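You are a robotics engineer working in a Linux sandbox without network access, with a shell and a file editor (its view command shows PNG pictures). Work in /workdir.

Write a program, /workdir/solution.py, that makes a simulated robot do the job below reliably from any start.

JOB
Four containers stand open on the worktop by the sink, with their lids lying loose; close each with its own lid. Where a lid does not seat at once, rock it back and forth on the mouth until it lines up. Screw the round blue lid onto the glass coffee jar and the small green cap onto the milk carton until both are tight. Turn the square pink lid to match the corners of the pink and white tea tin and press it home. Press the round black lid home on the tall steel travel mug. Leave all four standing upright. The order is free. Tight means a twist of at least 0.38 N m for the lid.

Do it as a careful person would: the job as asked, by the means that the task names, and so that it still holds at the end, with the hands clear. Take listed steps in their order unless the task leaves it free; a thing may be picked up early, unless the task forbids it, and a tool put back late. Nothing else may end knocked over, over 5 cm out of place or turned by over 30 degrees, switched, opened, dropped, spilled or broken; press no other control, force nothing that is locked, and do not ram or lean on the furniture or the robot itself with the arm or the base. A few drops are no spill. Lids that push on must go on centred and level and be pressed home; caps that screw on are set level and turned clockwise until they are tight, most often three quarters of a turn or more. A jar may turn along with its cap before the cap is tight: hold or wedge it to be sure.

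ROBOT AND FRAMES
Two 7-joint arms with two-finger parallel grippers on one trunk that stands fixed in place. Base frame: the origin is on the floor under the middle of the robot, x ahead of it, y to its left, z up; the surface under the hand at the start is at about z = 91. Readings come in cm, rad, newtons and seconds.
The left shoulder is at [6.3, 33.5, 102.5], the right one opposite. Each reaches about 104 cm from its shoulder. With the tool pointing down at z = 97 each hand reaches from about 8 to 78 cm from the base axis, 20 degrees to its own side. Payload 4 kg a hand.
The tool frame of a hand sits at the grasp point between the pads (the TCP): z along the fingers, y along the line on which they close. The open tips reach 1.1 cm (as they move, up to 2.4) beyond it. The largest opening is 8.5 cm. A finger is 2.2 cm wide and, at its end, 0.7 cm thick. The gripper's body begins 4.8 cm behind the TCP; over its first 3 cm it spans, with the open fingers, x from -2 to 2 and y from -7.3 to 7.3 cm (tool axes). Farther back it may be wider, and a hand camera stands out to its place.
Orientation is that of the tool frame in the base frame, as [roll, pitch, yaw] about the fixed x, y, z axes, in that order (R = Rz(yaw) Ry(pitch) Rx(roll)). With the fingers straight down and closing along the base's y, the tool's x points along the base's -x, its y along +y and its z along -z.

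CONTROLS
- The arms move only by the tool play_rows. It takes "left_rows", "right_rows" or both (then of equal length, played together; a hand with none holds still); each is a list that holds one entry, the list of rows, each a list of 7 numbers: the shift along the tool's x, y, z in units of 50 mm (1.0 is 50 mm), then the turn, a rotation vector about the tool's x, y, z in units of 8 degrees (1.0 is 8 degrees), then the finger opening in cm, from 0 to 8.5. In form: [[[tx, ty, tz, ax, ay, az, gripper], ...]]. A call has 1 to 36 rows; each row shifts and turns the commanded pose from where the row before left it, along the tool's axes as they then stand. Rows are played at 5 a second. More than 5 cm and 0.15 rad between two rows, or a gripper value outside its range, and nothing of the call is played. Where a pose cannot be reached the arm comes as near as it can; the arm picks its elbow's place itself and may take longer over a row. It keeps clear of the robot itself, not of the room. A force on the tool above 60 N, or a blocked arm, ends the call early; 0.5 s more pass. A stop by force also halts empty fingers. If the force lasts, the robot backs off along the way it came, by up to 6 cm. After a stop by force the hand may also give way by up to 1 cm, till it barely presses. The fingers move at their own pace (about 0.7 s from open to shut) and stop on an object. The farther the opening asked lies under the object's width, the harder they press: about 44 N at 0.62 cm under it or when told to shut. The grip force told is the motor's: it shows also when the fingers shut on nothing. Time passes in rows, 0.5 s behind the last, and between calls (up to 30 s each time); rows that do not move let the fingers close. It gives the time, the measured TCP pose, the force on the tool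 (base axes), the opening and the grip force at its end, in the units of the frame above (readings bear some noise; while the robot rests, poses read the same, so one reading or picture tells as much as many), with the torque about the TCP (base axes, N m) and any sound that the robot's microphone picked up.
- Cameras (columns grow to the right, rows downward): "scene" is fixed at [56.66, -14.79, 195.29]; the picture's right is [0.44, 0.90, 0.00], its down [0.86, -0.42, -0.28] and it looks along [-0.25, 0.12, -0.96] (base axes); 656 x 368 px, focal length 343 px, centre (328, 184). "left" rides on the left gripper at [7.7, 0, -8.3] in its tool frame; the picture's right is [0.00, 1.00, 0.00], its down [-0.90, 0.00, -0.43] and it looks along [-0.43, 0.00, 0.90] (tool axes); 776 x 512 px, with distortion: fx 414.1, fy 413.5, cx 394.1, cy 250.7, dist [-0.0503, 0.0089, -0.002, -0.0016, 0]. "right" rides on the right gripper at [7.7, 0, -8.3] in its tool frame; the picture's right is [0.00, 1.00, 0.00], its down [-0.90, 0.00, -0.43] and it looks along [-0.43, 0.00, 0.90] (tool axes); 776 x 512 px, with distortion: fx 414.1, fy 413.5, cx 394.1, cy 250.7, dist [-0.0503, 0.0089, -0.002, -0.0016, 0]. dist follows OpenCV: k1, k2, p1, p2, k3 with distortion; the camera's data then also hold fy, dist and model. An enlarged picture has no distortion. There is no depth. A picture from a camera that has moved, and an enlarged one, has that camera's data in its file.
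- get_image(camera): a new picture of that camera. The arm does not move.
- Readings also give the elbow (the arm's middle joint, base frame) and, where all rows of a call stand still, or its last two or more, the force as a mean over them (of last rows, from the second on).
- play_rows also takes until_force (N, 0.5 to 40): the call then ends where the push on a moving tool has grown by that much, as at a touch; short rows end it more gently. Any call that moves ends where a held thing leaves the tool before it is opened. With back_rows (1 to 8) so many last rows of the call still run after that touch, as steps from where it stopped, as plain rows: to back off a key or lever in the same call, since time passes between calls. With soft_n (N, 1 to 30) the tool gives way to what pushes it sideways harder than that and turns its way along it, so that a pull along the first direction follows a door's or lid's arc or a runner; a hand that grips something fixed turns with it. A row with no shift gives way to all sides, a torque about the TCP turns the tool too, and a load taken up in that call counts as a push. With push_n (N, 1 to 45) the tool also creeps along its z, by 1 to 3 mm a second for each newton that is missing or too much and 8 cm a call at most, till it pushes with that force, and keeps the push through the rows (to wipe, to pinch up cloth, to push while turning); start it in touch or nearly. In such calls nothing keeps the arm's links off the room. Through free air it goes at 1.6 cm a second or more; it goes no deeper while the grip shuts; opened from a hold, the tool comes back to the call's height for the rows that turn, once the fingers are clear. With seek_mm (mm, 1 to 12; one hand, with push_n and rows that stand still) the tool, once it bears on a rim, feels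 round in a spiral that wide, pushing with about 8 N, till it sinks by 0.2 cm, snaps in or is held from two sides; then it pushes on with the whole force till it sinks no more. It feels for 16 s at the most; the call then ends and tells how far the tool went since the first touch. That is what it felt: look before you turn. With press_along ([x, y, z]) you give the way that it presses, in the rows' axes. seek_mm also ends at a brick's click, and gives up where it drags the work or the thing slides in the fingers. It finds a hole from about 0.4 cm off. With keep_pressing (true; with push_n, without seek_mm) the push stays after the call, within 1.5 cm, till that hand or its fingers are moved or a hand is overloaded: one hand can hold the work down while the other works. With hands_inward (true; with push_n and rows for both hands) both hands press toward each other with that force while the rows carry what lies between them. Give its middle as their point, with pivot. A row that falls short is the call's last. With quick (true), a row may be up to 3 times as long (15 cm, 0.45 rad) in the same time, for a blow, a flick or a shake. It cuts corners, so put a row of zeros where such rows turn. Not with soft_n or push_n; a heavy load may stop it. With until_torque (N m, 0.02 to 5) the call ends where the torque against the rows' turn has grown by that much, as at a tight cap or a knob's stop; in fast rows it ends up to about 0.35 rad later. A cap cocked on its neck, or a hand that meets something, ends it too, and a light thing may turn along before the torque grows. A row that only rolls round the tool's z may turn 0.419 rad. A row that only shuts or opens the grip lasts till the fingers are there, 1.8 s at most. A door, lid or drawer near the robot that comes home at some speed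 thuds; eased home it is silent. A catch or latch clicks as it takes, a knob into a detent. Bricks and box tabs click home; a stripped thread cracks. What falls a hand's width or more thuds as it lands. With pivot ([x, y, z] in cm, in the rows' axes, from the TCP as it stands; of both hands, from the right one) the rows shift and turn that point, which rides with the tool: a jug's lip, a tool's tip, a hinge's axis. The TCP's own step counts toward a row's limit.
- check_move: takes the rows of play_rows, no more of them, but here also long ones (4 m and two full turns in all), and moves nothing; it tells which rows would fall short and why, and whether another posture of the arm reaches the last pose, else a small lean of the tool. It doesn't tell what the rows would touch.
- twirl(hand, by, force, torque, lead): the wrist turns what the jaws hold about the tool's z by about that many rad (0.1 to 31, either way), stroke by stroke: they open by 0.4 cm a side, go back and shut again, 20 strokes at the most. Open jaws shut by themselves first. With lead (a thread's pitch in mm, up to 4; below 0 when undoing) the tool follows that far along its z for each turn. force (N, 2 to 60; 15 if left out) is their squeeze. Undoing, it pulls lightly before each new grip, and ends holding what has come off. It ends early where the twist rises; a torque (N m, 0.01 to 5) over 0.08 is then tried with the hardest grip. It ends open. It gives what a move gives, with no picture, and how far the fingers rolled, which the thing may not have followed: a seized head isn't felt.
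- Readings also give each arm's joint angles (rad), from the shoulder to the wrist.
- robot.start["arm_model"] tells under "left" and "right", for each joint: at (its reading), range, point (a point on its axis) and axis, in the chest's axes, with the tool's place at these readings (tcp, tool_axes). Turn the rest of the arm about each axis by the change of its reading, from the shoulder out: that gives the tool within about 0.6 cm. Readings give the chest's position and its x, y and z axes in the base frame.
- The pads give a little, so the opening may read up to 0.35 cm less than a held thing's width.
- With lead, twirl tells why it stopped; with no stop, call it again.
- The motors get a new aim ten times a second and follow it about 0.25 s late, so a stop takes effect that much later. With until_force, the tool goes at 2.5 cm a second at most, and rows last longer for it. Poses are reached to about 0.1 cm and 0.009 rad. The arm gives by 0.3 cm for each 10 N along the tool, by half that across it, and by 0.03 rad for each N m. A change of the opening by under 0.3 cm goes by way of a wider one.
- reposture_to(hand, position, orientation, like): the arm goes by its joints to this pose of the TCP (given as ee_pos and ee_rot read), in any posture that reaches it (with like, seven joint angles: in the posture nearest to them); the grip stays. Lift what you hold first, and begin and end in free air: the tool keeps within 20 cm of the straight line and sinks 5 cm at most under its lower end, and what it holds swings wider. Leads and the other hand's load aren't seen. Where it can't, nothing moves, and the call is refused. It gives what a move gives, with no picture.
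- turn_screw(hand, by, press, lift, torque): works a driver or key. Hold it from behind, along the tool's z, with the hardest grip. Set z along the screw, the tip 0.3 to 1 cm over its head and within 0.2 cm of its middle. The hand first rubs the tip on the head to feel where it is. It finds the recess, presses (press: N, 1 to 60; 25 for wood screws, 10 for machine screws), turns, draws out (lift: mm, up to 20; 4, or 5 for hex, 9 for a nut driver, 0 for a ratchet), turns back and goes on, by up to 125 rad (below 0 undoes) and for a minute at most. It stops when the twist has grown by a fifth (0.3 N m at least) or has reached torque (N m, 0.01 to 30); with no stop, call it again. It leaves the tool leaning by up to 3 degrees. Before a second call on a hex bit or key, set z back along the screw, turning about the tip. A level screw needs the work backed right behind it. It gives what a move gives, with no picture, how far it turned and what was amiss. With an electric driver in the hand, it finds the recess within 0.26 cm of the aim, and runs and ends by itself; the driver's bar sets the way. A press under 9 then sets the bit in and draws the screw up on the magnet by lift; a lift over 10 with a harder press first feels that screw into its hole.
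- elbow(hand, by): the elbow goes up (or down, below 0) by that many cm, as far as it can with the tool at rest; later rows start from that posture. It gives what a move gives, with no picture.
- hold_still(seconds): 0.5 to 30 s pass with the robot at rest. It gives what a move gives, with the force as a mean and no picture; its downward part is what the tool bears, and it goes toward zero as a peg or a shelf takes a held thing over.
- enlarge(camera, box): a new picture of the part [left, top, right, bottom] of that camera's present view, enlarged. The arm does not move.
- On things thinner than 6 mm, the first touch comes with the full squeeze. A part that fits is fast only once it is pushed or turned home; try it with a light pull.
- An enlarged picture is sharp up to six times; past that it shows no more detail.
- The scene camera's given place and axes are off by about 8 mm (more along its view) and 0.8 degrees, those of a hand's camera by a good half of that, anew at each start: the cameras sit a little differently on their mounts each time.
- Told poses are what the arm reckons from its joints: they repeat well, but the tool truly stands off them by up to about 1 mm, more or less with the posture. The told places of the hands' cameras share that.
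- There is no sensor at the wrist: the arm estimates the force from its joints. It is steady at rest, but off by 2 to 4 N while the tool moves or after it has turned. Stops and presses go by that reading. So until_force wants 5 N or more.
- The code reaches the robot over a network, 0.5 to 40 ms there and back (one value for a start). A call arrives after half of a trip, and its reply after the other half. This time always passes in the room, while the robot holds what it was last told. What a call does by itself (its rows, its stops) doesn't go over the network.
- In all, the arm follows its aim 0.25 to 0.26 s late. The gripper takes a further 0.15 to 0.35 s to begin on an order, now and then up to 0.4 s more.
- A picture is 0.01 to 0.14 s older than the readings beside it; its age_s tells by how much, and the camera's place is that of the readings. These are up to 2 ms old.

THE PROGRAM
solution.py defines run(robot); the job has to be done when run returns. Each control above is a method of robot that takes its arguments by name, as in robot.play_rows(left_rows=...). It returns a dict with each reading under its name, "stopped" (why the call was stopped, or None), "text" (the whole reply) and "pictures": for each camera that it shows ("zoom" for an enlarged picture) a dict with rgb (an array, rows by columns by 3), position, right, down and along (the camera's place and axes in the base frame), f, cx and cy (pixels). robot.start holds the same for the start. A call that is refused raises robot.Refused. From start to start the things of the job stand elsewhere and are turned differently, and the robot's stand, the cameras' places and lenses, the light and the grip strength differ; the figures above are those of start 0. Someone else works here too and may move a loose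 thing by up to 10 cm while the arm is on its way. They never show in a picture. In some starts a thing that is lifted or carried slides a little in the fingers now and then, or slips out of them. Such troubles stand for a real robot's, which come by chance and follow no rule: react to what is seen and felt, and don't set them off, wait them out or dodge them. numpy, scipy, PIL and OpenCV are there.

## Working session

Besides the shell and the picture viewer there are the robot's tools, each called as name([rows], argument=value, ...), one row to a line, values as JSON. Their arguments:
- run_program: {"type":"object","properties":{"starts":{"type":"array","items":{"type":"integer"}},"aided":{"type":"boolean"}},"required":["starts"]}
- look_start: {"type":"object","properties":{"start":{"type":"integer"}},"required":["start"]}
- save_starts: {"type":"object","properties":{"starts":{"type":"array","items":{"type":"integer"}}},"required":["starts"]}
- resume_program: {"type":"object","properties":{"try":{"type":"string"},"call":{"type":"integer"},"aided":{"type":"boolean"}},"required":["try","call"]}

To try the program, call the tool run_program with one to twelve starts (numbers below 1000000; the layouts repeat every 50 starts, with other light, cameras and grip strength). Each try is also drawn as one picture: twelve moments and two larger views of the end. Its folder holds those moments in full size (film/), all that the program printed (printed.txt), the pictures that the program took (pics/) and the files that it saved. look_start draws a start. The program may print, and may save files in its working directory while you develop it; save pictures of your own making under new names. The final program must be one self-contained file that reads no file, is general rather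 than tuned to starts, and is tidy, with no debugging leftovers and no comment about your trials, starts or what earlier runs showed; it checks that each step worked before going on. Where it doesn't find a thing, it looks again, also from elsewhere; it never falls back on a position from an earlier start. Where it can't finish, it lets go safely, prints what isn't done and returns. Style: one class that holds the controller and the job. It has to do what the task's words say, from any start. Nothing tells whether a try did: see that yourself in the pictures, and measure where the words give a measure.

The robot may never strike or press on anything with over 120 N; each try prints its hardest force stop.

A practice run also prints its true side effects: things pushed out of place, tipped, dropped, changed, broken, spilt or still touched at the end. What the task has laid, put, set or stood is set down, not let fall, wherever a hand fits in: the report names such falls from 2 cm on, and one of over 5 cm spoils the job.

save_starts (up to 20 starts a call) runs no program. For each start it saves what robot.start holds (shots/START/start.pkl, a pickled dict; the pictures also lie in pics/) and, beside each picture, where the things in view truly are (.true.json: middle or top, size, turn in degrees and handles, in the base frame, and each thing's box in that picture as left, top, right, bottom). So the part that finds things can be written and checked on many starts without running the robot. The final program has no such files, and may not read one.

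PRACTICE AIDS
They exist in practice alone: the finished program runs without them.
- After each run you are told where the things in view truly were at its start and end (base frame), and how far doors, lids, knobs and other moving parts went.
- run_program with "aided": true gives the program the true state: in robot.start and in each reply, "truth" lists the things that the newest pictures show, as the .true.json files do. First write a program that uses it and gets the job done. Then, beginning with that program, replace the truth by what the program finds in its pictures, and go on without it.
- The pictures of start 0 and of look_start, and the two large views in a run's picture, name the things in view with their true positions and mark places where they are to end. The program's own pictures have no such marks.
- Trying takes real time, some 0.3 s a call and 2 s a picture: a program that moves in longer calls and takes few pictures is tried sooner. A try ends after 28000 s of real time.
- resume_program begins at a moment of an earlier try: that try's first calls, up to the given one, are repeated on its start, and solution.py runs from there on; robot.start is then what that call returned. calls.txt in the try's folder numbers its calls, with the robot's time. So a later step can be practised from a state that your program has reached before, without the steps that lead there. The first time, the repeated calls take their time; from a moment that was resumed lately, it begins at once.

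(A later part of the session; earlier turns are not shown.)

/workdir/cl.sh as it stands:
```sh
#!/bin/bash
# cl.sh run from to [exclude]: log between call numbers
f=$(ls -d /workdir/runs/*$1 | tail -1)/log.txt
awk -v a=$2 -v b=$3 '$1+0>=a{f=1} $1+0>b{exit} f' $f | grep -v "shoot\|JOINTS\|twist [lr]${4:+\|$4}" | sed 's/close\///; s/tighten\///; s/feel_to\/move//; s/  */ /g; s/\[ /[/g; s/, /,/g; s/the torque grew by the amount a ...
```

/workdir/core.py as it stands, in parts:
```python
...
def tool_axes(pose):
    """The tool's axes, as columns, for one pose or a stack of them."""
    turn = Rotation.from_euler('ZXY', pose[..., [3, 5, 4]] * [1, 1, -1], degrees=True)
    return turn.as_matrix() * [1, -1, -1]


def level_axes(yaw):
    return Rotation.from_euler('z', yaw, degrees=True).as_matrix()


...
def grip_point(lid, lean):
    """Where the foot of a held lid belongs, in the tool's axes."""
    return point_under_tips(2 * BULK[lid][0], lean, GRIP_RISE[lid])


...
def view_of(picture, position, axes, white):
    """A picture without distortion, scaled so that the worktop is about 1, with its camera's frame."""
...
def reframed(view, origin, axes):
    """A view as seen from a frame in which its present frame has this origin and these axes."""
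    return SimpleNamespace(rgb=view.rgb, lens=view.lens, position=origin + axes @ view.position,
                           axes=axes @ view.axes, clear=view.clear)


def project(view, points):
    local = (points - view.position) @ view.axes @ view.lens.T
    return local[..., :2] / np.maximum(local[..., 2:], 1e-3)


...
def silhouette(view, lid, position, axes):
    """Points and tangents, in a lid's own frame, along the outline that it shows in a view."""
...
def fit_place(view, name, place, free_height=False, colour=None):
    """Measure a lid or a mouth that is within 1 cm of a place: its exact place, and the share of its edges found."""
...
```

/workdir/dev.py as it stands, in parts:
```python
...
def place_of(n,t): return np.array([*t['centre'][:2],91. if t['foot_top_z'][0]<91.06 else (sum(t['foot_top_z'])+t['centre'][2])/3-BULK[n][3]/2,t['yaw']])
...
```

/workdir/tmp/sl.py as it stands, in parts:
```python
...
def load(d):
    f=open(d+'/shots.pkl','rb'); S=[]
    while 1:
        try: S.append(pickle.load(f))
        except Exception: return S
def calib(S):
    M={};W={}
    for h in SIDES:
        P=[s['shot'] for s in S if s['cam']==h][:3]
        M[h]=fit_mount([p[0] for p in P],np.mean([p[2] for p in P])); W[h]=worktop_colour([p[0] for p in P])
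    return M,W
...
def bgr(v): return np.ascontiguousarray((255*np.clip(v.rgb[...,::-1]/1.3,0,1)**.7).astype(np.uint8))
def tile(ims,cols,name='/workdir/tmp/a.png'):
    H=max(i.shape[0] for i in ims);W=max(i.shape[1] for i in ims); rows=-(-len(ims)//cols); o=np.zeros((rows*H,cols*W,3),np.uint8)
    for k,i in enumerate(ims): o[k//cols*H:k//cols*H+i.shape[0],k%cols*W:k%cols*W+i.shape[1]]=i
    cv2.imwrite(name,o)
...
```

```bash
cd /workdir && W=200 ./cl.sh 031_start16 66 91; echo; W=200 ./cl.sh 031_start24 34 95 "survey"
```

```text
66 136.9 job/fetch/pick/reach_for/approach/ r [37.58 -30.04 98.01 77.82 52.2 0.06] F [2.0,0.6,0.8] T [-0.12,0.22,0.5] w 8.53 
FIT pink 0.9 [38.38 -25.7 91. 78.07]
NOTE locate pink [38.38 -25.7 91. 78.07] err [-0.02 0.1 0. 0.07]
69 140.7 job/fetch/pick/take/settle/ r [38.28 -26.2 94.73 78.42 51.74 -0.06] F [-0.5,-0.4,-0.6] T [0.26,-0.04,-0.22] w 8.53 
70 141.9 job/fetch/pick/take/settle/ r [38.28 -26.22 92.86 77.9 52.2 -0.02] F [-0.2,1.0,0.4] T [-0.18,0.0,-0.24] w 8.53 
71 142.7 job/fetch/pick/take/settle r [38.29 -26.2 92.89 77.9 52.2 -0.02] F [0.1,1.2,-0.2] T [-0.16,0.04,-0.28] w 8.53 
72 144.0 job/fetch/pick/take/grip/fingers r [38.29 -26.2 92.9 77.9 52.2 -0.02] F [-0.1,0.8,0.1] T [-0.16,0.01,-0.31] w 8.16 pink[38.4,-25.7,91.9]y78t0z91.0 
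73 146.9 job/fetch/pick/move r [38.33 -26.13 120.02 77.9 52.2 -0.02] F [-0.7,1.4,-0.2] T [-0.28,-0.14,-0.25] w 8.16 pink[38.4,-25.7,119.0]y78t0z118.1 
74 149.3 job/put/approach/move r [52.07 -39.59 120.03 47.94 52.2 -0.06] F [-1.1,0.9,-0.8] T [-0.18,-0.07,-0.29] w 8.16 pink[52.4,-39.3,119.0]y48t0z118.1 
HELD pink 0.66 [0.44 -0.32 -0.8 -0.19]
LOAD pink [-1.55 -0. 2.4 ] err [-0.31 -0.02 0.82]
77 155.9 job/put/approach/ r [52.11 -39.5 108.99 48.04 52.2 0.02] F [-0.5,-0.1,0.1] T [0.01,-0.14,-0.11] w 8.16 pink[52.4,-39.2,107.6]y48t1z106.6 
HELD pink 0.73 [-0. -0.32 -0.38 -0.02]
LOAD pink [-1.86 -0. 2.64] err [-0.36 -0.08 0.87]
FIT tin 0.72 [62.59 -27.93 91. 44.99]
NOTE locate tin [62.59 -27.93 91. 44.99] err [-0.01 0.07 -0. -1.01]
80 163.8 job/put/seat/ r [61.9 -28.62 106.85 45.25 52.08 0.13] F [-0.6,-0.8,1.0] T [0.14,0.03,0.06] w 8.16 pink[62.3,-28.2,105.0]y45t1z104.1 
81 164.9 job/put/seat/settle/ r [61.9 -28.61 105.71 44.8 52.08 0.13] F [1.0,1.0,0.2] T [-0.03,0.24,0.06] w 8.16 pink[62.3,-28.2,103.9]y45t1z103.0 
82 167.7 job/put/seat/sink/move r [61.97 -28.6 104.25 44.76 52.2 0.06] F [-0.5,-0.7,-0.8] T [0.1,-0.22,-0.07] w 8.16 tin[62.6,-27.9,96.6]y-135t0z91.0 pink[62.4,-28.2,102.5]y45t11z100.9 
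83 169.8 job/put/seat/sink r [61.95 -28.61 104.11 44.81 52.71 -0.3 ] F [-0.5,-0.3,6.1] T [0.07,-0.12,-0.03] w 8.16 pink[62.4,-28.2,102.4]y45t13z100.7 
DEPTH pink 1.26
84 171.5 job/put/fingers r [61.94 -28.62 104.12 44.81 52.71 -0.3 ] F [0.0,0.0,-1.1] T [0.02,-0.1,-0.01] w 8.53 
85 172.8 job/press/move r [61.92 -28.59 106.62 44.73 51.97 -0.37] F [-0.1,0.2,-1.7] T [-0.01,-0.34,-0.22] w 8.53 
86 174.8 job/press/fingers r [61.92 -28.6 106.64 44.73 52.08 -0.37] F [0.0,0.3,-1.8] T [-0.01,-0.39,-0.24] w 0.43 
87 175.9 job/press/move r [61.55 -28.91 106.99 44.7 53. -0.12] F [0.1,0.7,-2.4] T [0.21,-0.5,-0.05] w 0.43 
88 177.1 job/press/move r [61.58 -29.05 105.68 45.23 52.71 0.19] F [0.1,-0.4,3.0] T [-0.26,0.17,0.03] w 0.41 
89 179.6 job/press r [61.58 -29.08 105.58 45.45 53.69 -0.5 ] F [-2.9,-0.6,21.1] T [-0.01,0.03,0.02] w 0.41 tin[62.7,-27.9,96.6]y-135t0z91.0 pink[62.5,-28.2,102.4]y45t13z100.6 
90 181.2 job/press/move r [61.59 -28.98 109.25 44.97 52.43 0.13] F [-0.7,-0.9,0.8] T [-0.26,0.17,-0.08] w 0.43 
Trouble with the pink lid: it does not go home.
91 182.9 job/regroup/clear/withdraw/rise/move r [61.65 -29.03 119.95 44.97 52.31 0.13] F [1.0,-1.1,0.8] T [-0.17,0.33,0.06] w 0.43 

FIT pink 0.98 [39.98 -23. 91. -0.16]
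NOTE locate pink [39.98 -23. 91. -0.16] err [-0.02 0. 0. -0.16]
35 72.9 job/fetch/pick/take/settle/ r [39.93 -23.2 94.8 90.13 42. 0.45] F [-1.5,-0.2,0.3] T [-0.07,-0.21,-0.27] w 8.5 
36 73.6 job/fetch/pick/take/settle r [39.97 -23.24 94.79 90.13 42. 0.45] F [-0.9,-0.3,0.2] T [-0.08,-0.14,-0.18] w 8.5 
37 75.0 job/fetch/pick/take/settle/ r [40.01 -23.27 92.91 89.66 42.28 -0.19] F [-0.3,-0.8,-1.7] T [0.37,-0.05,0.15] w 8.5 
38 76.5 job/fetch/pick/take/grip/fingers r [40.01 -23.27 92.91 89.66 42.28 -0.19] F [-0.8,0.2,-0.7] T [0.14,-0.06,0.13] w 8.15 
39 79.4 job/fetch/pick/move r [40. -23.27 120.02 89.55 42.28 -0.19] F [0.0,-0.7,-2.9] T [0.37,0.01,-0.2] w 8.15 pink[40.0,-22.9,119.0]y90t0z118.1 
40 84.1 job/put/approach/move r [42.64 -22.21 119.98 0.05 42.11 -0.07] F [0.2,0.7,0.6] T [0.03,0.23,0.04] w 8.15 pink[42.9,-22.2,119.0]y1t0z118.0 
HELD pink 0.7 [0.29 -0.25 -0.69 0.57]
LOAD pink [-1.33 -0. 2.3 ] err [-0.24 -0. 0.73]
FIT green 0.4 [46.55 2.51 91. 0. ]
43 91.3 job/put/approach/ r [42.69 -22.24 107.52 0.15 42.51 -0.15] F [-1.2,1.0,-1.9] T [-0.1,-0.4,-0.04] w 8.15 pink[43.0,-22.2,106.5]y1t0z105.6 
HELD pink 0.7 [-0.01 -0.25 -0.01 0.29]
LOAD pink [-1.34 -0. 2.3 ] err [-0.25 0.04 0.65]
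FIT tin 0.76 [53.89 -22.26 91. 2.61]
NOTE locate tin [53.89 -22.26 91. 2.61] err [-0.01 -0.06 0. -0.39]
46 97.7 job/put/seat/ r [53.29 -22.32 106.44 2.39 42.4 0.24] F [0.2,-1.3,-0.2] T [-0.15,0.05,0.07] w 8.15 pink[53.5,-22.3,105.5]y3t1z104.5 bottle[85.3,0.0,101.6]y90t0z91.0 
47 98.8 job/put/seat/settle/ r [53.35 -22.32 105.24 2.88 42.17 -0.24] F [-0.9,-0.5,0.1] T [0.19,-0.17,0.26] w 8.15 pink[53.6,-22.3,104.3]y3t0z103.3 
48 101.5 job/put/seat/sink/move r [53.29 -22.26 104.17 2.13 42.8 -0.36] F [0.9,0.1,0.4] T [0.02,0.18,-0.36] w 8.15 pink[53.6,-22.2,103.2]y3t0z102.2 ["stopped in row 10 (right hand): the force on the t
49 103.6 job/put/seat/sink r [53.43 -22.23 104.11 2.15 42.86 -0.28] F [0.2,1.0,5.6] T [-0.1,0.07,-0.35] w 8.15 tin[54.0,-22.2,96.7]y-87t1z91.0 pink[53.7,-22.2,103.2]y3t1z102.2 
DEPTH pink 0.79
50 104.9 job/put/seat/move r [53.32 -22.2 104.37 2.53 42.12 -0.62] F [0.7,0.5,-0.3] T [0.08,0.25,-0.33] w 8.15 tin[53.9,-22.2,96.6]y-87t0z91.0 pink[53.6,-22.1,103.4]y3t0z102.5 
51 106.5 job/put/seat/rock/move r [53.37 -22.22 106.41 2.61 42.11 -0.54] F [0.4,1.2,-0.5] T [-0.14,0.19,-0.51] w 8.15 pink[53.6,-22.2,105.4]y3t0z104.5 
DEPTH pink -1.5
52 107.6 job/put/seat/rock/move r [53.22 -21.62 106.39 2.63 42.28 -0.07] F [-0.3,-0.9,0.6] T [0.15,0.2,-0.01] w 8.15 pink[53.5,-21.5,105.4]y3t0z104.5 
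53 111.4 job/put/seat/rock/sink/move r [53.34 -21.66 104.19 2.55 42.4 -0.28] F [0.5,1.8,-0.2] T [-0.31,0.15,-0.24] w 8.15 pink[53.6,-21.6,103.2]y3t0z102.3 ["stopped in row 16 (right hand): the force o
54 113.5 job/put/seat/rock/sink r [53.36 -21.64 104.17 2.49 42.52 -0.53] F [0.5,2.1,6.2] T [-0.46,0.22,-0.28] w 8.15 
DEPTH pink 0.73
DEPTH pink 0.73
55 114.9 job/put/seat/rock/move r [53.25 -21.6 104.87 2.58 42.23 0.07] F [0.9,1.4,-1.7] T [-0.08,0.11,-0.29] w 8.15 pink[53.5,-21.5,103.9]y3t0z103.0 
56 117.2 job/put/seat/rock/move r [54.06 -21.61 105.98 2.35 35.97 -6.58] F [0.7,1.0,0.3] T [-0.21,0.15,-0.38] w 8.15 pink[54.2,-21.6,105.0]y2t9z103.2 
57 118.5 job/put/seat/rock/move r [54. -21.5 104.89 2.46 35.97 -6.58] F [1.7,1.0,-0.5] T [-0.17,0.23,-0.13] w 8.15 pink[54.2,-21.6,103.9]y2t9z102.1 
58 119.9 job/put/seat/rock/move r [53.18 -22.34 104.99 2.98 35.99 -6.81] F [1.7,1.2,-0.1] T [0.3,0.17,-0.3] w 8.15 tin[53.8,-22.3,96.6]y-86t0z91.0 pink[53.3,-22.4,104.0]y3t9z102.2 
59 122.2 job/put/seat/rock/move r [52.96 -22.7 104.29 2.53 42.4 -0.36] F [1.6,2.9,-1.6] T [-0.31,-0.01,-0.53] w 8.15 tin[53.8,-22.3,96.6]y-87t0z91.0 pink[53.2,-22.6,103.3]y3t0z102.4 
60 123.8 job/put/seat/sink/move r [53.18 -22.58 104.17 2.59 42.29 -0.36] F [-1.0,-2.0,0.6] T [0.2,0.0,0.26] w 8.15 pink[53.4,-22.5,103.2]y3t0z102.3 ["stopped in row 5 (right hand): the force on the to
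61 125.9 job/put/seat/sink r [53.19 -22.6 104.16 2.52 42.51 -0.07] F [-1.3,-2.0,6.3] T [0.2,-0.01,0.32] w 8.15 tin[53.8,-22.3,96.7]y-87t0z91.0 
DEPTH pink 0.54
62 127.2 job/put/move r [53.11 -22.58 106.66 2.58 42.11 0.07] F [0.0,-0.9,2.7] T [0.06,0.27,0.08] w 8.15 tin[53.8,-22.3,96.6]y-87t0z91.0 pink[53.4,-22.5,105.7]y3t0z104.7 
63 129.2 job/put/move r [42.62 -22.25 107.36 -0.06 42.51 -0.07] F [0.9,-1.7,0.4] T [0.44,-0.13,0.18] w 8.15 pink[42.9,-22.2,106.4]y0t0z105.4 
HELD pink 0.71 [-0. -0.25 -0.21 0.4 ]
LOAD pink [-1.25 -0. 2.2 ] err [-0.15 0.05 0.61]
FIT tin 0.76 [53.75 -22.38 91. 3.7 ]
NOTE locate tin [53.75 -22.38 91. 3.7 ] err [-0.05 -0.08 0. 0.7 ]
66 135.5 job/put/seat/ r [53.2 -22.49 106.29 3.47 42. -0.15] F [1.3,-2.4,1.2] T [-0.22,0.51,0.26] w 8.15 pink[53.5,-22.4,105.3]y4t0z104.4 
67 136.7 job/put/seat/settle/ r [53.16 -22.39 105.1 3.58 42.51 -0.28] F [-2.6,1.1,0.7] T [-0.06,-0.19,0.11] w 8.15 pink[53.4,-22.3,104.1]y4t0z103.2 
68 139.3 job/put/seat/sink/move r [53.35 -22.4 104.16 3.91 42.4 -0.24] F [-0.8,1.6,0.5] T [-0.04,-0.1,-0.3] w 8.15 pink[53.6,-22.3,103.2]y4t0z102.3 ["stopped in row 11 (right hand): the force on the t
69 141.5 job/put/seat/sink r [53.4 -22.38 104.08 3.96 42.91 -0.23] F [-0.2,1.3,5.2] T [-0.01,-0.27,-0.32] w 8.15 tin[53.8,-22.3,96.7]y-87t0z91.0 pink[53.7,-22.3,103.1]y4t1z102.1 
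DEPTH pink 0.68
70 142.8 job/put/seat/move r [53.28 -22.4 104.34 4.01 42. -0.45] F [0.0,0.5,-1.2] T [0.11,-0.13,-0.31] w 8.15 tin[53.8,-22.3,96.6]y-87t0z91.0 pink[53.5,-22.3,103.4]y4t0z102.4 
71 144.3 job/put/seat/rock/move r [53.23 -22.37 106.44 3.89 42. -0.45] F [1.1,0.6,-1.5] T [0.14,0.03,-0.45] w 8.15 pink[53.5,-22.3,105.5]y4t0z104.5 
DEPTH pink -1.67
72 145.5 job/put/seat/rock/move r [53.18 -21.77 106.44 3.96 42.23 0.07] F [0.7,0.1,-1.9] T [0.11,-0.01,-0.26] w 8.15 pink[53.4,-21.7,105.5]y4t1z104.5 
73 149.1 job/put/seat/rock/sink/move r [53.21 -21.86 104.22 3.4 42.23 0.03] F [-0.8,-0.1,2.2] T [0.01,0.03,0.14] w 8.15 pink[53.5,-21.8,103.2]y4t1z102.3 ["stopped in row 15 (right hand): the force on 
74 151.2 job/put/seat/rock/sink r [53.2 -21.86 104.19 3.47 42.23 -0.28] F [-0.3,1.0,4.3] T [-0.26,-0.06,0.02] w 8.15 tin[53.8,-22.3,96.7]y-87t0z91.0 
DEPTH pink 0.58
DEPTH pink 0.58
75 152.6 job/put/seat/rock/move r [53.2 -21.78 104.94 3.36 42.23 -0.28] F [-1.4,1.3,0.0] T [0.0,-0.32,-0.23] w 8.15 tin[53.8,-22.3,96.6]y-87t0z91.0 pink[53.4,-21.7,103.9]y4t0z103.0 
76 154.9 job/put/seat/rock/move r [52.52 -23.14 105.68 3.99 48.55 6.04] F [0.4,-0.3,0.7] T [-0.11,0.16,-0.01] w 8.15 pink[52.9,-23.0,104.7]y4t9z102.9 
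77 156.3 job/put/seat/rock/move r [52.49 -23.14 104.77 3.5 48.71 6.45] F [-1.6,1.0,1.2] T [0.02,-0.04,0.07] w 8.15 pink[52.8,-23.0,103.8]y3t10z102.0 
78 157.6 job/put/seat/rock/move r [53.43 -22.26 104.61 3.96 48.91 6.19] F [-1.6,-1.5,1.5] T [0.1,-0.05,-0.04] w 8.15 tin[53.9,-22.1,96.7]y-87t0z91.0 pink[53.8,-22.1,103.7]y4t10z101.8 
79 160.0 job/put/seat/rock/move r [53.52 -21.97 104.21 3.64 42.06 -0.15] F [-0.7,0.6,1.0] T [-0.13,0.08,0.07] w 8.15 tin[53.8,-22.0,96.6]y-87t0z91.0 pink[53.8,-21.9,103.2]y4t0z102.3 
80 161.6 job/put/seat/sink/move r [53.46 -22.17 104.11 3.8 42.69 0.02] F [-1.7,0.3,2.3] T [0.04,0.05,-0.18] w 8.15 pink[53.7,-22.1,103.1]y4t1z102.1 ["stopped in row 5 (right hand): the force on the to
81 163.7 job/put/seat/sink r [53.49 -22.14 104.1 3.72 42.69 -0.07] F [1.4,-1.5,5.5] T [0.15,0.17,0.12] w 8.15 tin[53.8,-22.0,96.7]y-87t0z91.0 pink[53.8,-22.1,103.1]y4t1z102.1 
DEPTH pink 0.46
82 165.1 job/put/move r [53.52 -22.07 106.6 3.79 42.17 -0.36] F [0.9,-0.3,0.3] T [0.11,-0.01,-0.22] w 8.15 tin[53.8,-22.0,96.6]y-87t0z91.0 pink[53.8,-22.0,105.6]y4t0z104.7 
83 167.0 job/put/move r [42.55 -22.2 107.43 -0.18 42.63 0.36] F [0.2,-0.1,-0.2] T [0.33,-0.11,-0.08] w 8.15 pink[42.8,-22.2,106.4]y0t1z105.4 
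Trouble with the pink lid: it does not seat.
84 169.0 job/regroup/set_down/rise/move r [42.62 -22.21 119.97 -0.18 42.63 0.36] F [0.1,1.6,0.3] T [-0.06,-0.13,-0.37] w 8.15 pink[42.9,-22.1,119.0]y0t1z118.0 
85 174.2 job/regroup/set_down/move r [38.73 -23.76 120.05 90.23 42. 0.24] F [0.2,-0.2,-2.9] T [0.45,-0.1,-0.13] w 8.15 pink[38.8,-23.5,119.0]y91t1z118.1 
HELD pink 0.73 [-0.26 0. 0.39 0.36]
LOAD pink [-1.04 0. 1.58] err [0.04 -0.07 -0.02]
88 187.0 job/regroup/set_down/move r [38.7 -23.56 93.87 89.87 42.34 -0.15] F [1.4,0.8,1.8] T [-0.17,0.02,0.37] w 8.15 pink[38.7,-23.3,92.8]y90t1z91.9 
89 189.4 job/regroup/set_down/move r [38.76 -23.58 92.94 89.8 42.34 -0.24] F [0.4,-0.4,0.5] T [0.0,0.11,-0.09] w 8.15 pink[38.8,-23.3,91.9]y90t0z91.0 ["stopped in row 9 (right hand): the force on the 
90 190.6 job/regroup/set_down/fingers r [38.76 -23.58 92.94 89.8 42.34 -0.24] F [0.4,-0.1,-1.0] T [0.16,0.05,-0.09] w 8.5 
91 193.5 job/regroup/set_down/withdraw/rise/move r [38.71 -23.56 120.02 90.16 42. -0.28] F [-0.7,-0.6,0.4] T [-0.08,-0.03,-0.4] w 8.5 
92 197.0 job/regroup/set_down/withdraw/move r [27.89 -50.04 123.87 -0.11 9.8 0.37] F [-1.6,1.9,-1.0] T [-0.4,-0.17,-0.18] w 8.5 
```

```bash
cd /workdir && cat tmp/sl.py; ls tmp/*.py; ls runs/*/shots.pkl | wc -l; du -sh runs; df -h /workdir | tail -1; grep -h -B1 "^LOAD" runs/0{2,3}*/log.txt | grep -v "^--" | paste - - | sed 's/\[/ /g; s/\]/ /g; s/  */ /g' | awk '{e=sqrt($14^2+$16^2); s=sqrt($4^2+$6^2); if (e>0.18||s>0.22) print}' | head -50;  grep -h "^LOAD" runs/0{2,3}*/log.txt | wc -l
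```

```text
import sys,pickle,time,glob,os
sys.path.insert(0,'/workdir')
from core import *
from dev import place_of
np.set_printoptions(precision=2,suppress=True,linewidth=200)
def load(d):
    f=open(d+'/shots.pkl','rb'); S=[]
    while 1:
        try: S.append(pickle.load(f))
        except Exception: return S
def calib(S):
    M={};W={}
    for h in SIDES:
        P=[s['shot'] for s in S if s['cam']==h][:3]
        M[h]=fit_mount([p[0] for p in P],np.mean([p[2] for p in P])); W[h]=worktop_colour([p[0] for p in P])
    return M,W
def mk(s,M,W):
    pic,p,w=s['shot']; R=tool_axes(p); m=M[s['cam']]; v=view_of(pic,p[:3]+R@m[0],R@m[1],W[s['cam']]); v.pose=p
    for b in finger_blocks(w): cover(v,p[:3]+b@R.T)
    return v
def plane(v,o,eu,ev,ur,vr,s=20,grid=1,gam=.6):
    u=np.arange(ur[0],ur[1],1/s); w=np.arange(vr[1],vr[0],-1/s)
    m=project(v,np.array(o)+u[None,:,None]*np.array(eu)+w[:,None,None]*np.array(ev)).astype(np.float32)
    im=cv2.remap(v.rgb[...,::-1].copy(),m[...,0],m[...,1],cv2.INTER_CUBIC); return (255*np.clip(im/1.3,0,1)**gam).astype(np.uint8)
def bgr(v): return np.ascontiguousarray((255*np.clip(v.rgb[...,::-1]/1.3,0,1)**.7).astype(np.uint8))
def tile(ims,cols,name='/workdir/tmp/a.png'):
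    H=max(i.shape[0] for i in ims);W=max(i.shape[1] for i in ims); rows=-(-len(ims)//cols); o=np.zeros((rows*H,cols*W,3),np.uint8)
    for k,i in enumerate(ims): o[k//cols*H:k//cols*H+i.shape[0],k%cols*W:k%cols*W+i.shape[1]]=i
    cv2.imwrite(name,o)
def small(im,f=.5): return cv2.resize(im,None,fx=f,fy=f,interpolation=cv2.INTER_AREA)
tmp/ba.py
tmp/coarse.py
tmp/det.py
tmp/draw.py
tmp/e1.py
tmp/e2.py
tmp/e3.py
tmp/e4.py
tmp/e5.py
tmp/e6.py
tmp/e7.py
tmp/e8.py
tmp/f1.py
tmp/f2.py
tmp/f3.py
tmp/f4.py
tmp/fine.py
tmp/gl.py
tmp/held.py
tmp/held2.py
tmp/idt.py
tmp/lay.py
tmp/lk.py
tmp/lo.py
tmp/pd.py
tmp/plandiag.py
tmp/planrand.py
tmp/plantest.py
tmp/prof.py
tmp/seelib.py
tmp/sl.py
tmp/st.py
tmp/st2.py
tmp/st3.py
tmp/surv.py
tmp/synth.py
tmp/turn.py
tmp/ud.py
tmp/ud2.py
tmp/ud3.py
tmp/v1.py
tmp/v2.py
tmp/v3.py
tmp/v4.py
88
8.2G	runs
/dev/vda        252G   11G   71G  13% /
HELD pink 0.72 -0.06 -0.01 -0.56 -0.25 	LOAD pink -1.37 0. 2.12 err 0. 0.03 -0. 
HELD pink 0.75 0.14 0.01 -0.54 0.36 	LOAD pink -0.86 -0. 2.21 err 0.04 0. -0.03 
HELD pink 0.73 -0.06 0. 0.38 -0.06 	LOAD pink -0.61 0. 1.3 err 0.06 0.06 -0.38 
HELD pink 0.73 0. 0.01 0.01 -0.11 	LOAD pink -0.61 0. 1.3 err 0.01 0.07 -0.38 
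HELD pink 0.74 0. 0.01 0.42 -0.16 	LOAD pink -0.58 0. 1.25 err 0.06 0.16 -0.41 
HELD pink 0.81 -0.02 0.01 0.01 -0.44 	LOAD pink -0.56 0. 1.17 err 0.08 0.11 -0.4 
HELD pink 0.75 -0.08 -0. 0.37 -0.04 	LOAD pink -0.94 -0. 1.26 err 0.14 0.11 -0.35 
HELD pink 0.77 -0. 0. 0.01 -0.06 	LOAD pink -0.94 -0. 1.26 err 0.16 0.1 -0.31 
HELD pink 0.77 -0.01 0.01 0.39 -0.23 	LOAD pink -0.92 -0. 1.21 err 0.11 0.15 -0.36 
HELD pink 0.89 -0.01 -0. 0.01 0.12 	LOAD pink -0.89 -0. 1.12 err 0.12 -0.03 -0.41 
HELD pink 0.82 0.08 0.01 0.39 0.04 	LOAD pink -0.79 -0. 1.3 err -0.18 0.08 -0.47 
HELD pink 0.75 0. 0.04 0.36 -0.34 	LOAD pink 0. 0. 1.16 err 0.02 0.02 -0.07 
HELD green 0.77 -0.14 -0.05 0. 0. 	LOAD green -0.77 0. 2.77 err -0.26 0.05 -0.06 
HELD black 0.37 -0.28 0.01 -0.3 0. 	LOAD black -0.53 0. 2.31 err 0.01 -0.05 -0.03 
HELD green 0.79 -0.16 -0.05 -0. -0. 	LOAD green -0.76 0. 2.8 err -0.18 -0.07 -0.05 
HELD green 0.9 -0.05 0. -0. -0. 	LOAD green -0.01 0. 2.61 err 0.14 0.02 -0.14 
HELD pink 0.67 0.02 -0.04 -0.58 0.18 	LOAD pink -0.52 -0. 2.31 err -0.08 -0.07 0.1 
HELD blue 0.69 -0.28 0.01 -0.11 -0. 	LOAD blue -1.39 -0. 2.16 err -0.14 0.04 0.1 
HELD blue 0.74 0. 0.01 0.01 0. 	LOAD blue -1.39 -0. 2.16 err -0.2 0.03 0.06 
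HELD pink 0.54 0.29 0. 0.39 0.13 	LOAD pink -0.06 0. 1.33 err 0.2 -0.04 -0.33 
HELD pink 0.68 0.01 -0.01 0.39 0.05 	LOAD pink 0.01 0. 1.13 err 0.04 0.02 -0.12 
HELD pink 0.6 -0.17 0.26 -0.34 0.17 	LOAD pink -0.14 -0. 1.88 err -0.02 -0.01 0.35 
HELD pink 0.59 -0.11 -0.15 -0.28 -0.2 	LOAD pink -0.11 0. 1.8 err -0.12 0.01 -0.04 
HELD pink 0.53 0.36 -0.01 0.37 0.02 	LOAD pink 0.06 -0. 1.4 err 0.16 0.06 -0.37 
HELD pink 0.66 -0.1 0.01 0.31 -0.21 	LOAD pink -0.1 0. 1.21 err 0.04 0.01 -0.01 
HELD pink 0.71 0.28 -0.25 -0.66 0.39 	LOAD pink -1.38 0. 2.25 err -0.26 0.01 0.68 
HELD pink 0.75 -0.01 -0.24 -0.02 0.32 	LOAD pink -1.38 0. 2.26 err -0.22 0.02 0.72 
HELD black 0.54 -0.04 0.02 -0.24 0. 	LOAD black -0.65 -0. 2.55 err -0.14 -0.01 0.22 
HELD black 0.76 -0.03 -0.02 -0.41 -0. 	LOAD black -0.03 0. 2.53 err -0.06 -0. 0.06 
HELD blue 0.64 -0.06 -0.01 -0.03 0. 	LOAD blue -1.23 -0. 2.23 err -0.13 -0.02 0.16 
HELD pink 0.72 0.06 -0. -0.45 -0.1 	LOAD pink -0.89 -0. 2.14 err 0.05 0. 0. 
HELD pink 0.65 -0.01 -0.02 -0.76 -0.29 	LOAD pink -1.43 -0. 2.21 err -0.02 -0.03 -0.04 
HELD pink 0.61 0.08 0.04 0.34 0.62 	LOAD pink -0.51 -0. 1.48 err 0.06 -0.02 -0.32 
HELD pink 0.69 -0.06 0.05 0.29 -0.24 	LOAD pink -0.06 0. 1.23 err 0.01 -0. 0.02 
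HELD pink 0.57 0.08 -0.2 -0.58 0.02 	LOAD pink -1.26 -0. 2.17 err -0.32 -0.03 0.47 
HELD pink 0.62 -0. -0.2 -0. -0.04 	LOAD pink -1.26 -0. 2.17 err -0.26 -0.02 0.5 
HELD pink 0.81 0.04 0. -0.23 -0.13 	LOAD pink -0.81 0. 1.88 err -0.03 -0.09 -0.02 
HELD pink 0.73 0.26 0.27 -0.77 0.52 	LOAD pink -1.46 0. 2.34 err -0.27 0.01 0.73 
HELD pink 0.74 -0. 0.27 -0.01 0.34 	LOAD pink -1.46 0. 2.34 err -0.31 0.01 0.7 
HELD pink 0.71 0. -0.25 -0.01 0.58 	LOAD pink -1.46 0. 2.34 err -0.37 0.02 0.7 
HELD pink 0.49 0.26 0.05 0.28 0.29 	LOAD pink -0.42 0. 1.69 err -0.25 0.04 -0.04 
HELD pink 0.69 0.1 -0.01 -0.49 -0.24 	LOAD pink -0.84 0. 2.17 err 0.04 -0.02 -0.03 
HELD pink 0.66 0.44 -0.32 -0.8 -0.19 	LOAD pink -1.55 -0. 2.4 err -0.31 -0.02 0.82 
HELD pink 0.73 -0. -0.32 -0.38 -0.02 	LOAD pink -1.86 -0. 2.64 err -0.36 -0.08 0.87 
HELD pink 0.7 0.29 -0.25 -0.69 0.57 	LOAD pink -1.33 -0. 2.3 err -0.24 -0. 0.73 
HELD pink 0.7 -0.01 -0.25 -0.01 0.29 	LOAD pink -1.34 -0. 2.3 err -0.25 0.04 0.65 
HELD pink 0.71 -0. -0.25 -0.21 0.4 	LOAD pink -1.25 -0. 2.2 err -0.15 0.05 0.61 
HELD pink 0.73 -0.26 0. 0.39 0.36 	LOAD pink -1.04 0. 1.58 err 0.04 -0.07 -0.02 
HELD pink 0.67 0.26 -0.25 -0.64 -0.18 	LOAD pink -1.33 -0. 2.29 err -0.25 0.08 0.73 
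HELD pink 0.69 -0.01 -0.25 -0.02 -0.37 	LOAD pink -1.34 -0. 2.29 err -0.23 0.02 0.73 
317
```

```bash
cd /workdir && cat > tmp/h3.py <<'E'
from sl import *
out=[]
for d in sorted(glob.glob('/workdir/runs/0*')):
    if not os.path.exists(d+'/shots.pkl') or int(os.path.basename(d)[:3])<16: continue
    S=load(d)
    if not S or 'shot' not in S[0]: continue
    try: M,W=calib(S)
    except Exception as e: print(d,e); continue
    for s in S:
        L=s.get('load')
        if not L or 'put' not in s['tag'] or 'axes' not in L: continue
        pic,p,w=s['shot']; t=s['T'][L['lid']]
        f=(place_of(L['lid'],t)[:3]-p[:3])@tool_axes(p)
        pic={k:pic[k] for k in('rgb','f','fy','cx','cy','dist')}; pic['rgb']=cv2.imencode('.png',np.asarray(pic['rgb'],np.uint8))[1]
        out.append(dict(run=os.path.basename(d),n=s['n'],pic=pic,pose=p,w=w,M=M[s['cam']][:2],W=W[s['cam']],L=L,f=f,tilt=t['tilt']))
pickle.dump(out,open('/workdir/tmp/held.pkl','wb')); print(len(out))
E
cd tmp && time python h3.py
```

```text
382
real	1m6.888s
user	0m50.457s
sys	0m7.163s
```

```bash
cd /workdir/tmp && cat > h4.py <<'E'
from sl import *
H=pickle.load(open('held.pkl','rb'))
def vw(h):
    pic=dict(h['pic']); pic['rgb']=cv2.imdecode(pic['rgb'],1); return view_of(pic,*h['M'],h['W'])
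def draw(v,lid,fits):
    im=cv2.resize(bgr(v),None,fx=2,fy=2,interpolation=cv2.INTER_CUBIC)
    for pl,c in zip(fits,[(0,255,0),(255,255,0),(0,255,255)]):
        a=level_axes(pl[3]); pts,_=silhouette(v,lid,pl[:3],a)
        for q in project(v,pl[:3]+pts@a.T): cv2.circle(im,tuple(np.round(q*2+.5).astype(int).tolist()),1,c,-1)
    return im
if __name__=='__main__':
    ims=[];seen=set()
    for h in H:
        L=h['L']
        if L['lid']!='pink': continue
        v=vw(h); nominal=grip_point('pink',h['pose'][4]); A=L['axes']
        r=reframed(v,-nominal@A,A.T); true=(h['f']-nominal)@A
        s,sh=fit_place(r,'pink',np.zeros(4),free_height=True)
        e=s[:3]-true
        bad=abs(e[2])>.25
        if bad or abs(true[2])>.2: print(h['run'],h['n'],round(h['pose'][4]),'true',true,'fit',s,round(sh,2),'BAD'*bad)
        if bad and h['run'] not in seen: seen.add(h['run']); ims.append(draw(r,'pink',[np.r_[true*[1,0,1],0],s])[300:1024,380:1200])
    tile([ims[i] for i in(0,2,-2,-1)],2)
E
python h4.py
```

```text
Traceback (most recent call last):
  File "/workdir/tmp/h4.py", line 21, in <module>
    if bad or abs(true[2])>.2: print(h['run'],h['n'],round(h['pose'][4]),'true',true,'fit',s,round(sh,2),'BAD'*bad)
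                                                                                                         ~~~~~^~~~
TypeError: can't multiply sequence by non-int of type 'numpy.bool'
```

View /workdir/tmp/a.png

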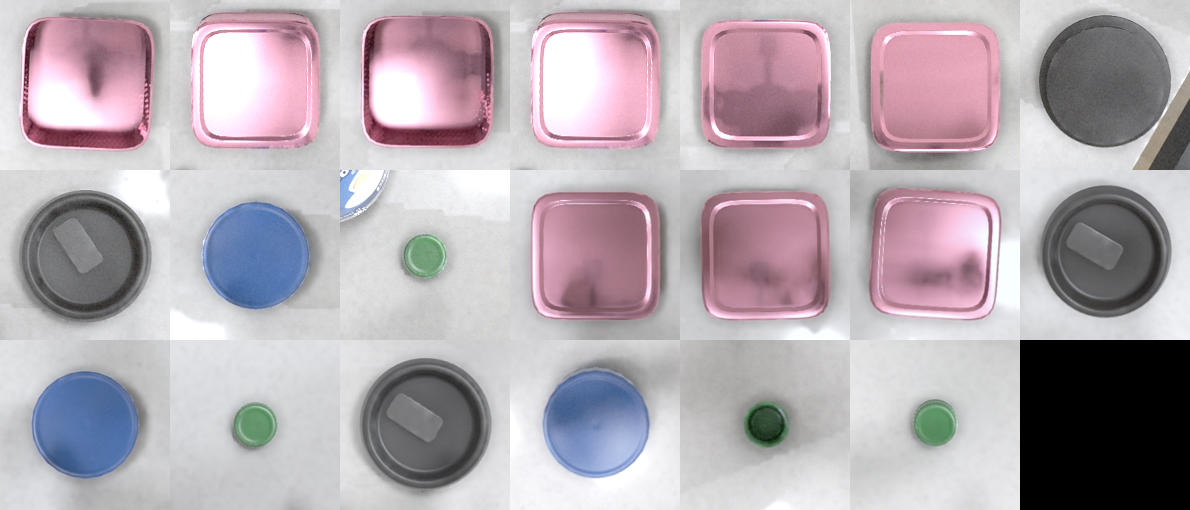

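```bash
cd /workdir/tmp && sed -i "s/bad=abs(e\[2\])>.25/bad=bool(abs(e[2])>.25)/" h4.py && python h4.py
```

```text
018_start67 117 32 true [-0.1  -0.03  0.26] fit [-0.   -0.11 -0.64  1.12] 0.44 BAD
018_start67 120 32 true [-0.02 -0.03 -0.07] fit [ 0.05 -0.18 -0.89  0.09] 0.48 BAD
021_start101 46 32 true [-0.04  0.03 -0.61] fit [-0.04 -0.01 -0.61 -0.29] 0.73 
021_start101 49 32 true [ 0.03  0.05 -0.63] fit [-0.02 -0.02 -0.68 -0.86] 0.73 
024_start103 71 21 true [ 0.05  0.   -0.57] fit [ 0.08  0.01 -0.53  0.36] 0.76 
024_start103 74 21 true [ 0.1  -0.04 -0.56] fit [ 0.08  0.02 -0.54  0.05] 0.79 
024_start56 227 22 true [0.08 0.06 0.03] fit [-0.    0.    0.41 -0.04] 0.73 BAD
024_start56 230 22 true [0.13 0.07 0.05] fit [-0.    0.01  0.41 -0.08] 0.73 BAD
024_start56 253 22 true [0.09 0.15 0.06] fit [-0.01  0.01  0.47 -0.17] 0.74 BAD
024_start56 322 32 true [-0.05  0.11 -0.02] fit [-0.12 -0.    0.35 -0.05] 0.76 BAD
024_start56 325 32 true [-0.09  0.1   0.  ] fit [-0.13  0.    0.35 -0.04] 0.78 BAD
026_start119 43 12 true [ 0.08 -0.07 -0.53] fit [ 0.03 -0.04 -0.64  0.15] 0.69 
026_start119 46 12 true [ 0.13 -0.01 -0.57] fit [ 0.01 -0.04 -0.65  0.24] 0.71 
026_start63 399 42 true [-0.02  0.01  0.02] fit [ 0.24 -0.25 -0.65  0.37] 0.71 BAD
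026_start63 402 42 true [-0.07  0.02  0.02] fit [ 0.23 -0.24 -0.67  0.32] 0.75 BAD
026_start67 45 22 true [ 0.    0.   -0.48] fit [ 0.05 -0.   -0.47 -0.1 ] 0.71 
026_start67 48 22 true [ 0.02 -0.01 -0.47] fit [ 0.04 -0.   -0.47 -0.02] 0.71 
028_start101 45 32 true [ 0.01 -0.03 -0.73] fit [-0.02 -0.02 -0.72 -0.33] 0.66 
028_start101 48 32 true [ 0.01 -0.03 -0.68] fit [-0.01 -0.03 -0.77 -0.59] 0.73 
028_start115 49 32 true [ 0.04 -0.02 -0.03] fit [ 0.08 -0.2  -0.59  0.01] 0.62 BAD
028_start117 44 22 true [ 0.06 -0.09 -0.2 ] fit [ 0.02  0.   -0.2  -0.12] 0.81 
028_start117 47 22 true [ 0.06 -0.07 -0.22] fit [ 0.01  0.   -0.2  -0.18] 0.81 
028_start58 47 43 true [-0.05  0.01 -0.05] fit [ 0.25  0.27 -0.77  0.5 ] 0.73 BAD
028_start58 50 43 true [ 0.    0.01 -0.04] fit [ 0.24  0.27 -0.78  0.34] 0.74 BAD
031_start10 47 23 true [ 0.1  -0.02 -0.52] fit [ 0.13 -0.01 -0.48 -0.28] 0.71 
031_start16 76 52 true [ 0.   -0.02 -0.03] fit [ 0.46 -0.31 -0.78 -0.05] 0.67 BAD
031_start16 79 52 true [-0.02 -0.08 -0.35] fit [ 0.45 -0.32 -1.17 -0.02] 0.73 BAD
031_start24 42 42 true [-0.01  0.    0.04] fit [ 0.31 -0.25 -0.66  0.54] 0.7 BAD
031_start24 45 43 true [ 0.05  0.04 -0.01] fit [ 0.3  -0.25 -0.67  0.29] 0.7 BAD
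031_start24 65 43 true [0.   0.05 0.03] fit [ 0.3  -0.25 -0.66  0.38] 0.71 BAD
031_start24 130 42 true [-0.    0.08  0.06] fit [ 0.3  -0.25 -0.65 -0.19] 0.69 BAD
031_start24 133 42 true [-0.02  0.02  0.04] fit [ 0.29 -0.25 -0.67 -0.36] 0.69 BAD
031_start24 153 42 true [-0.02  0.05  0.05] fit [ 0.29 -0.26 -0.66 -0.3 ] 0.69 BAD
```

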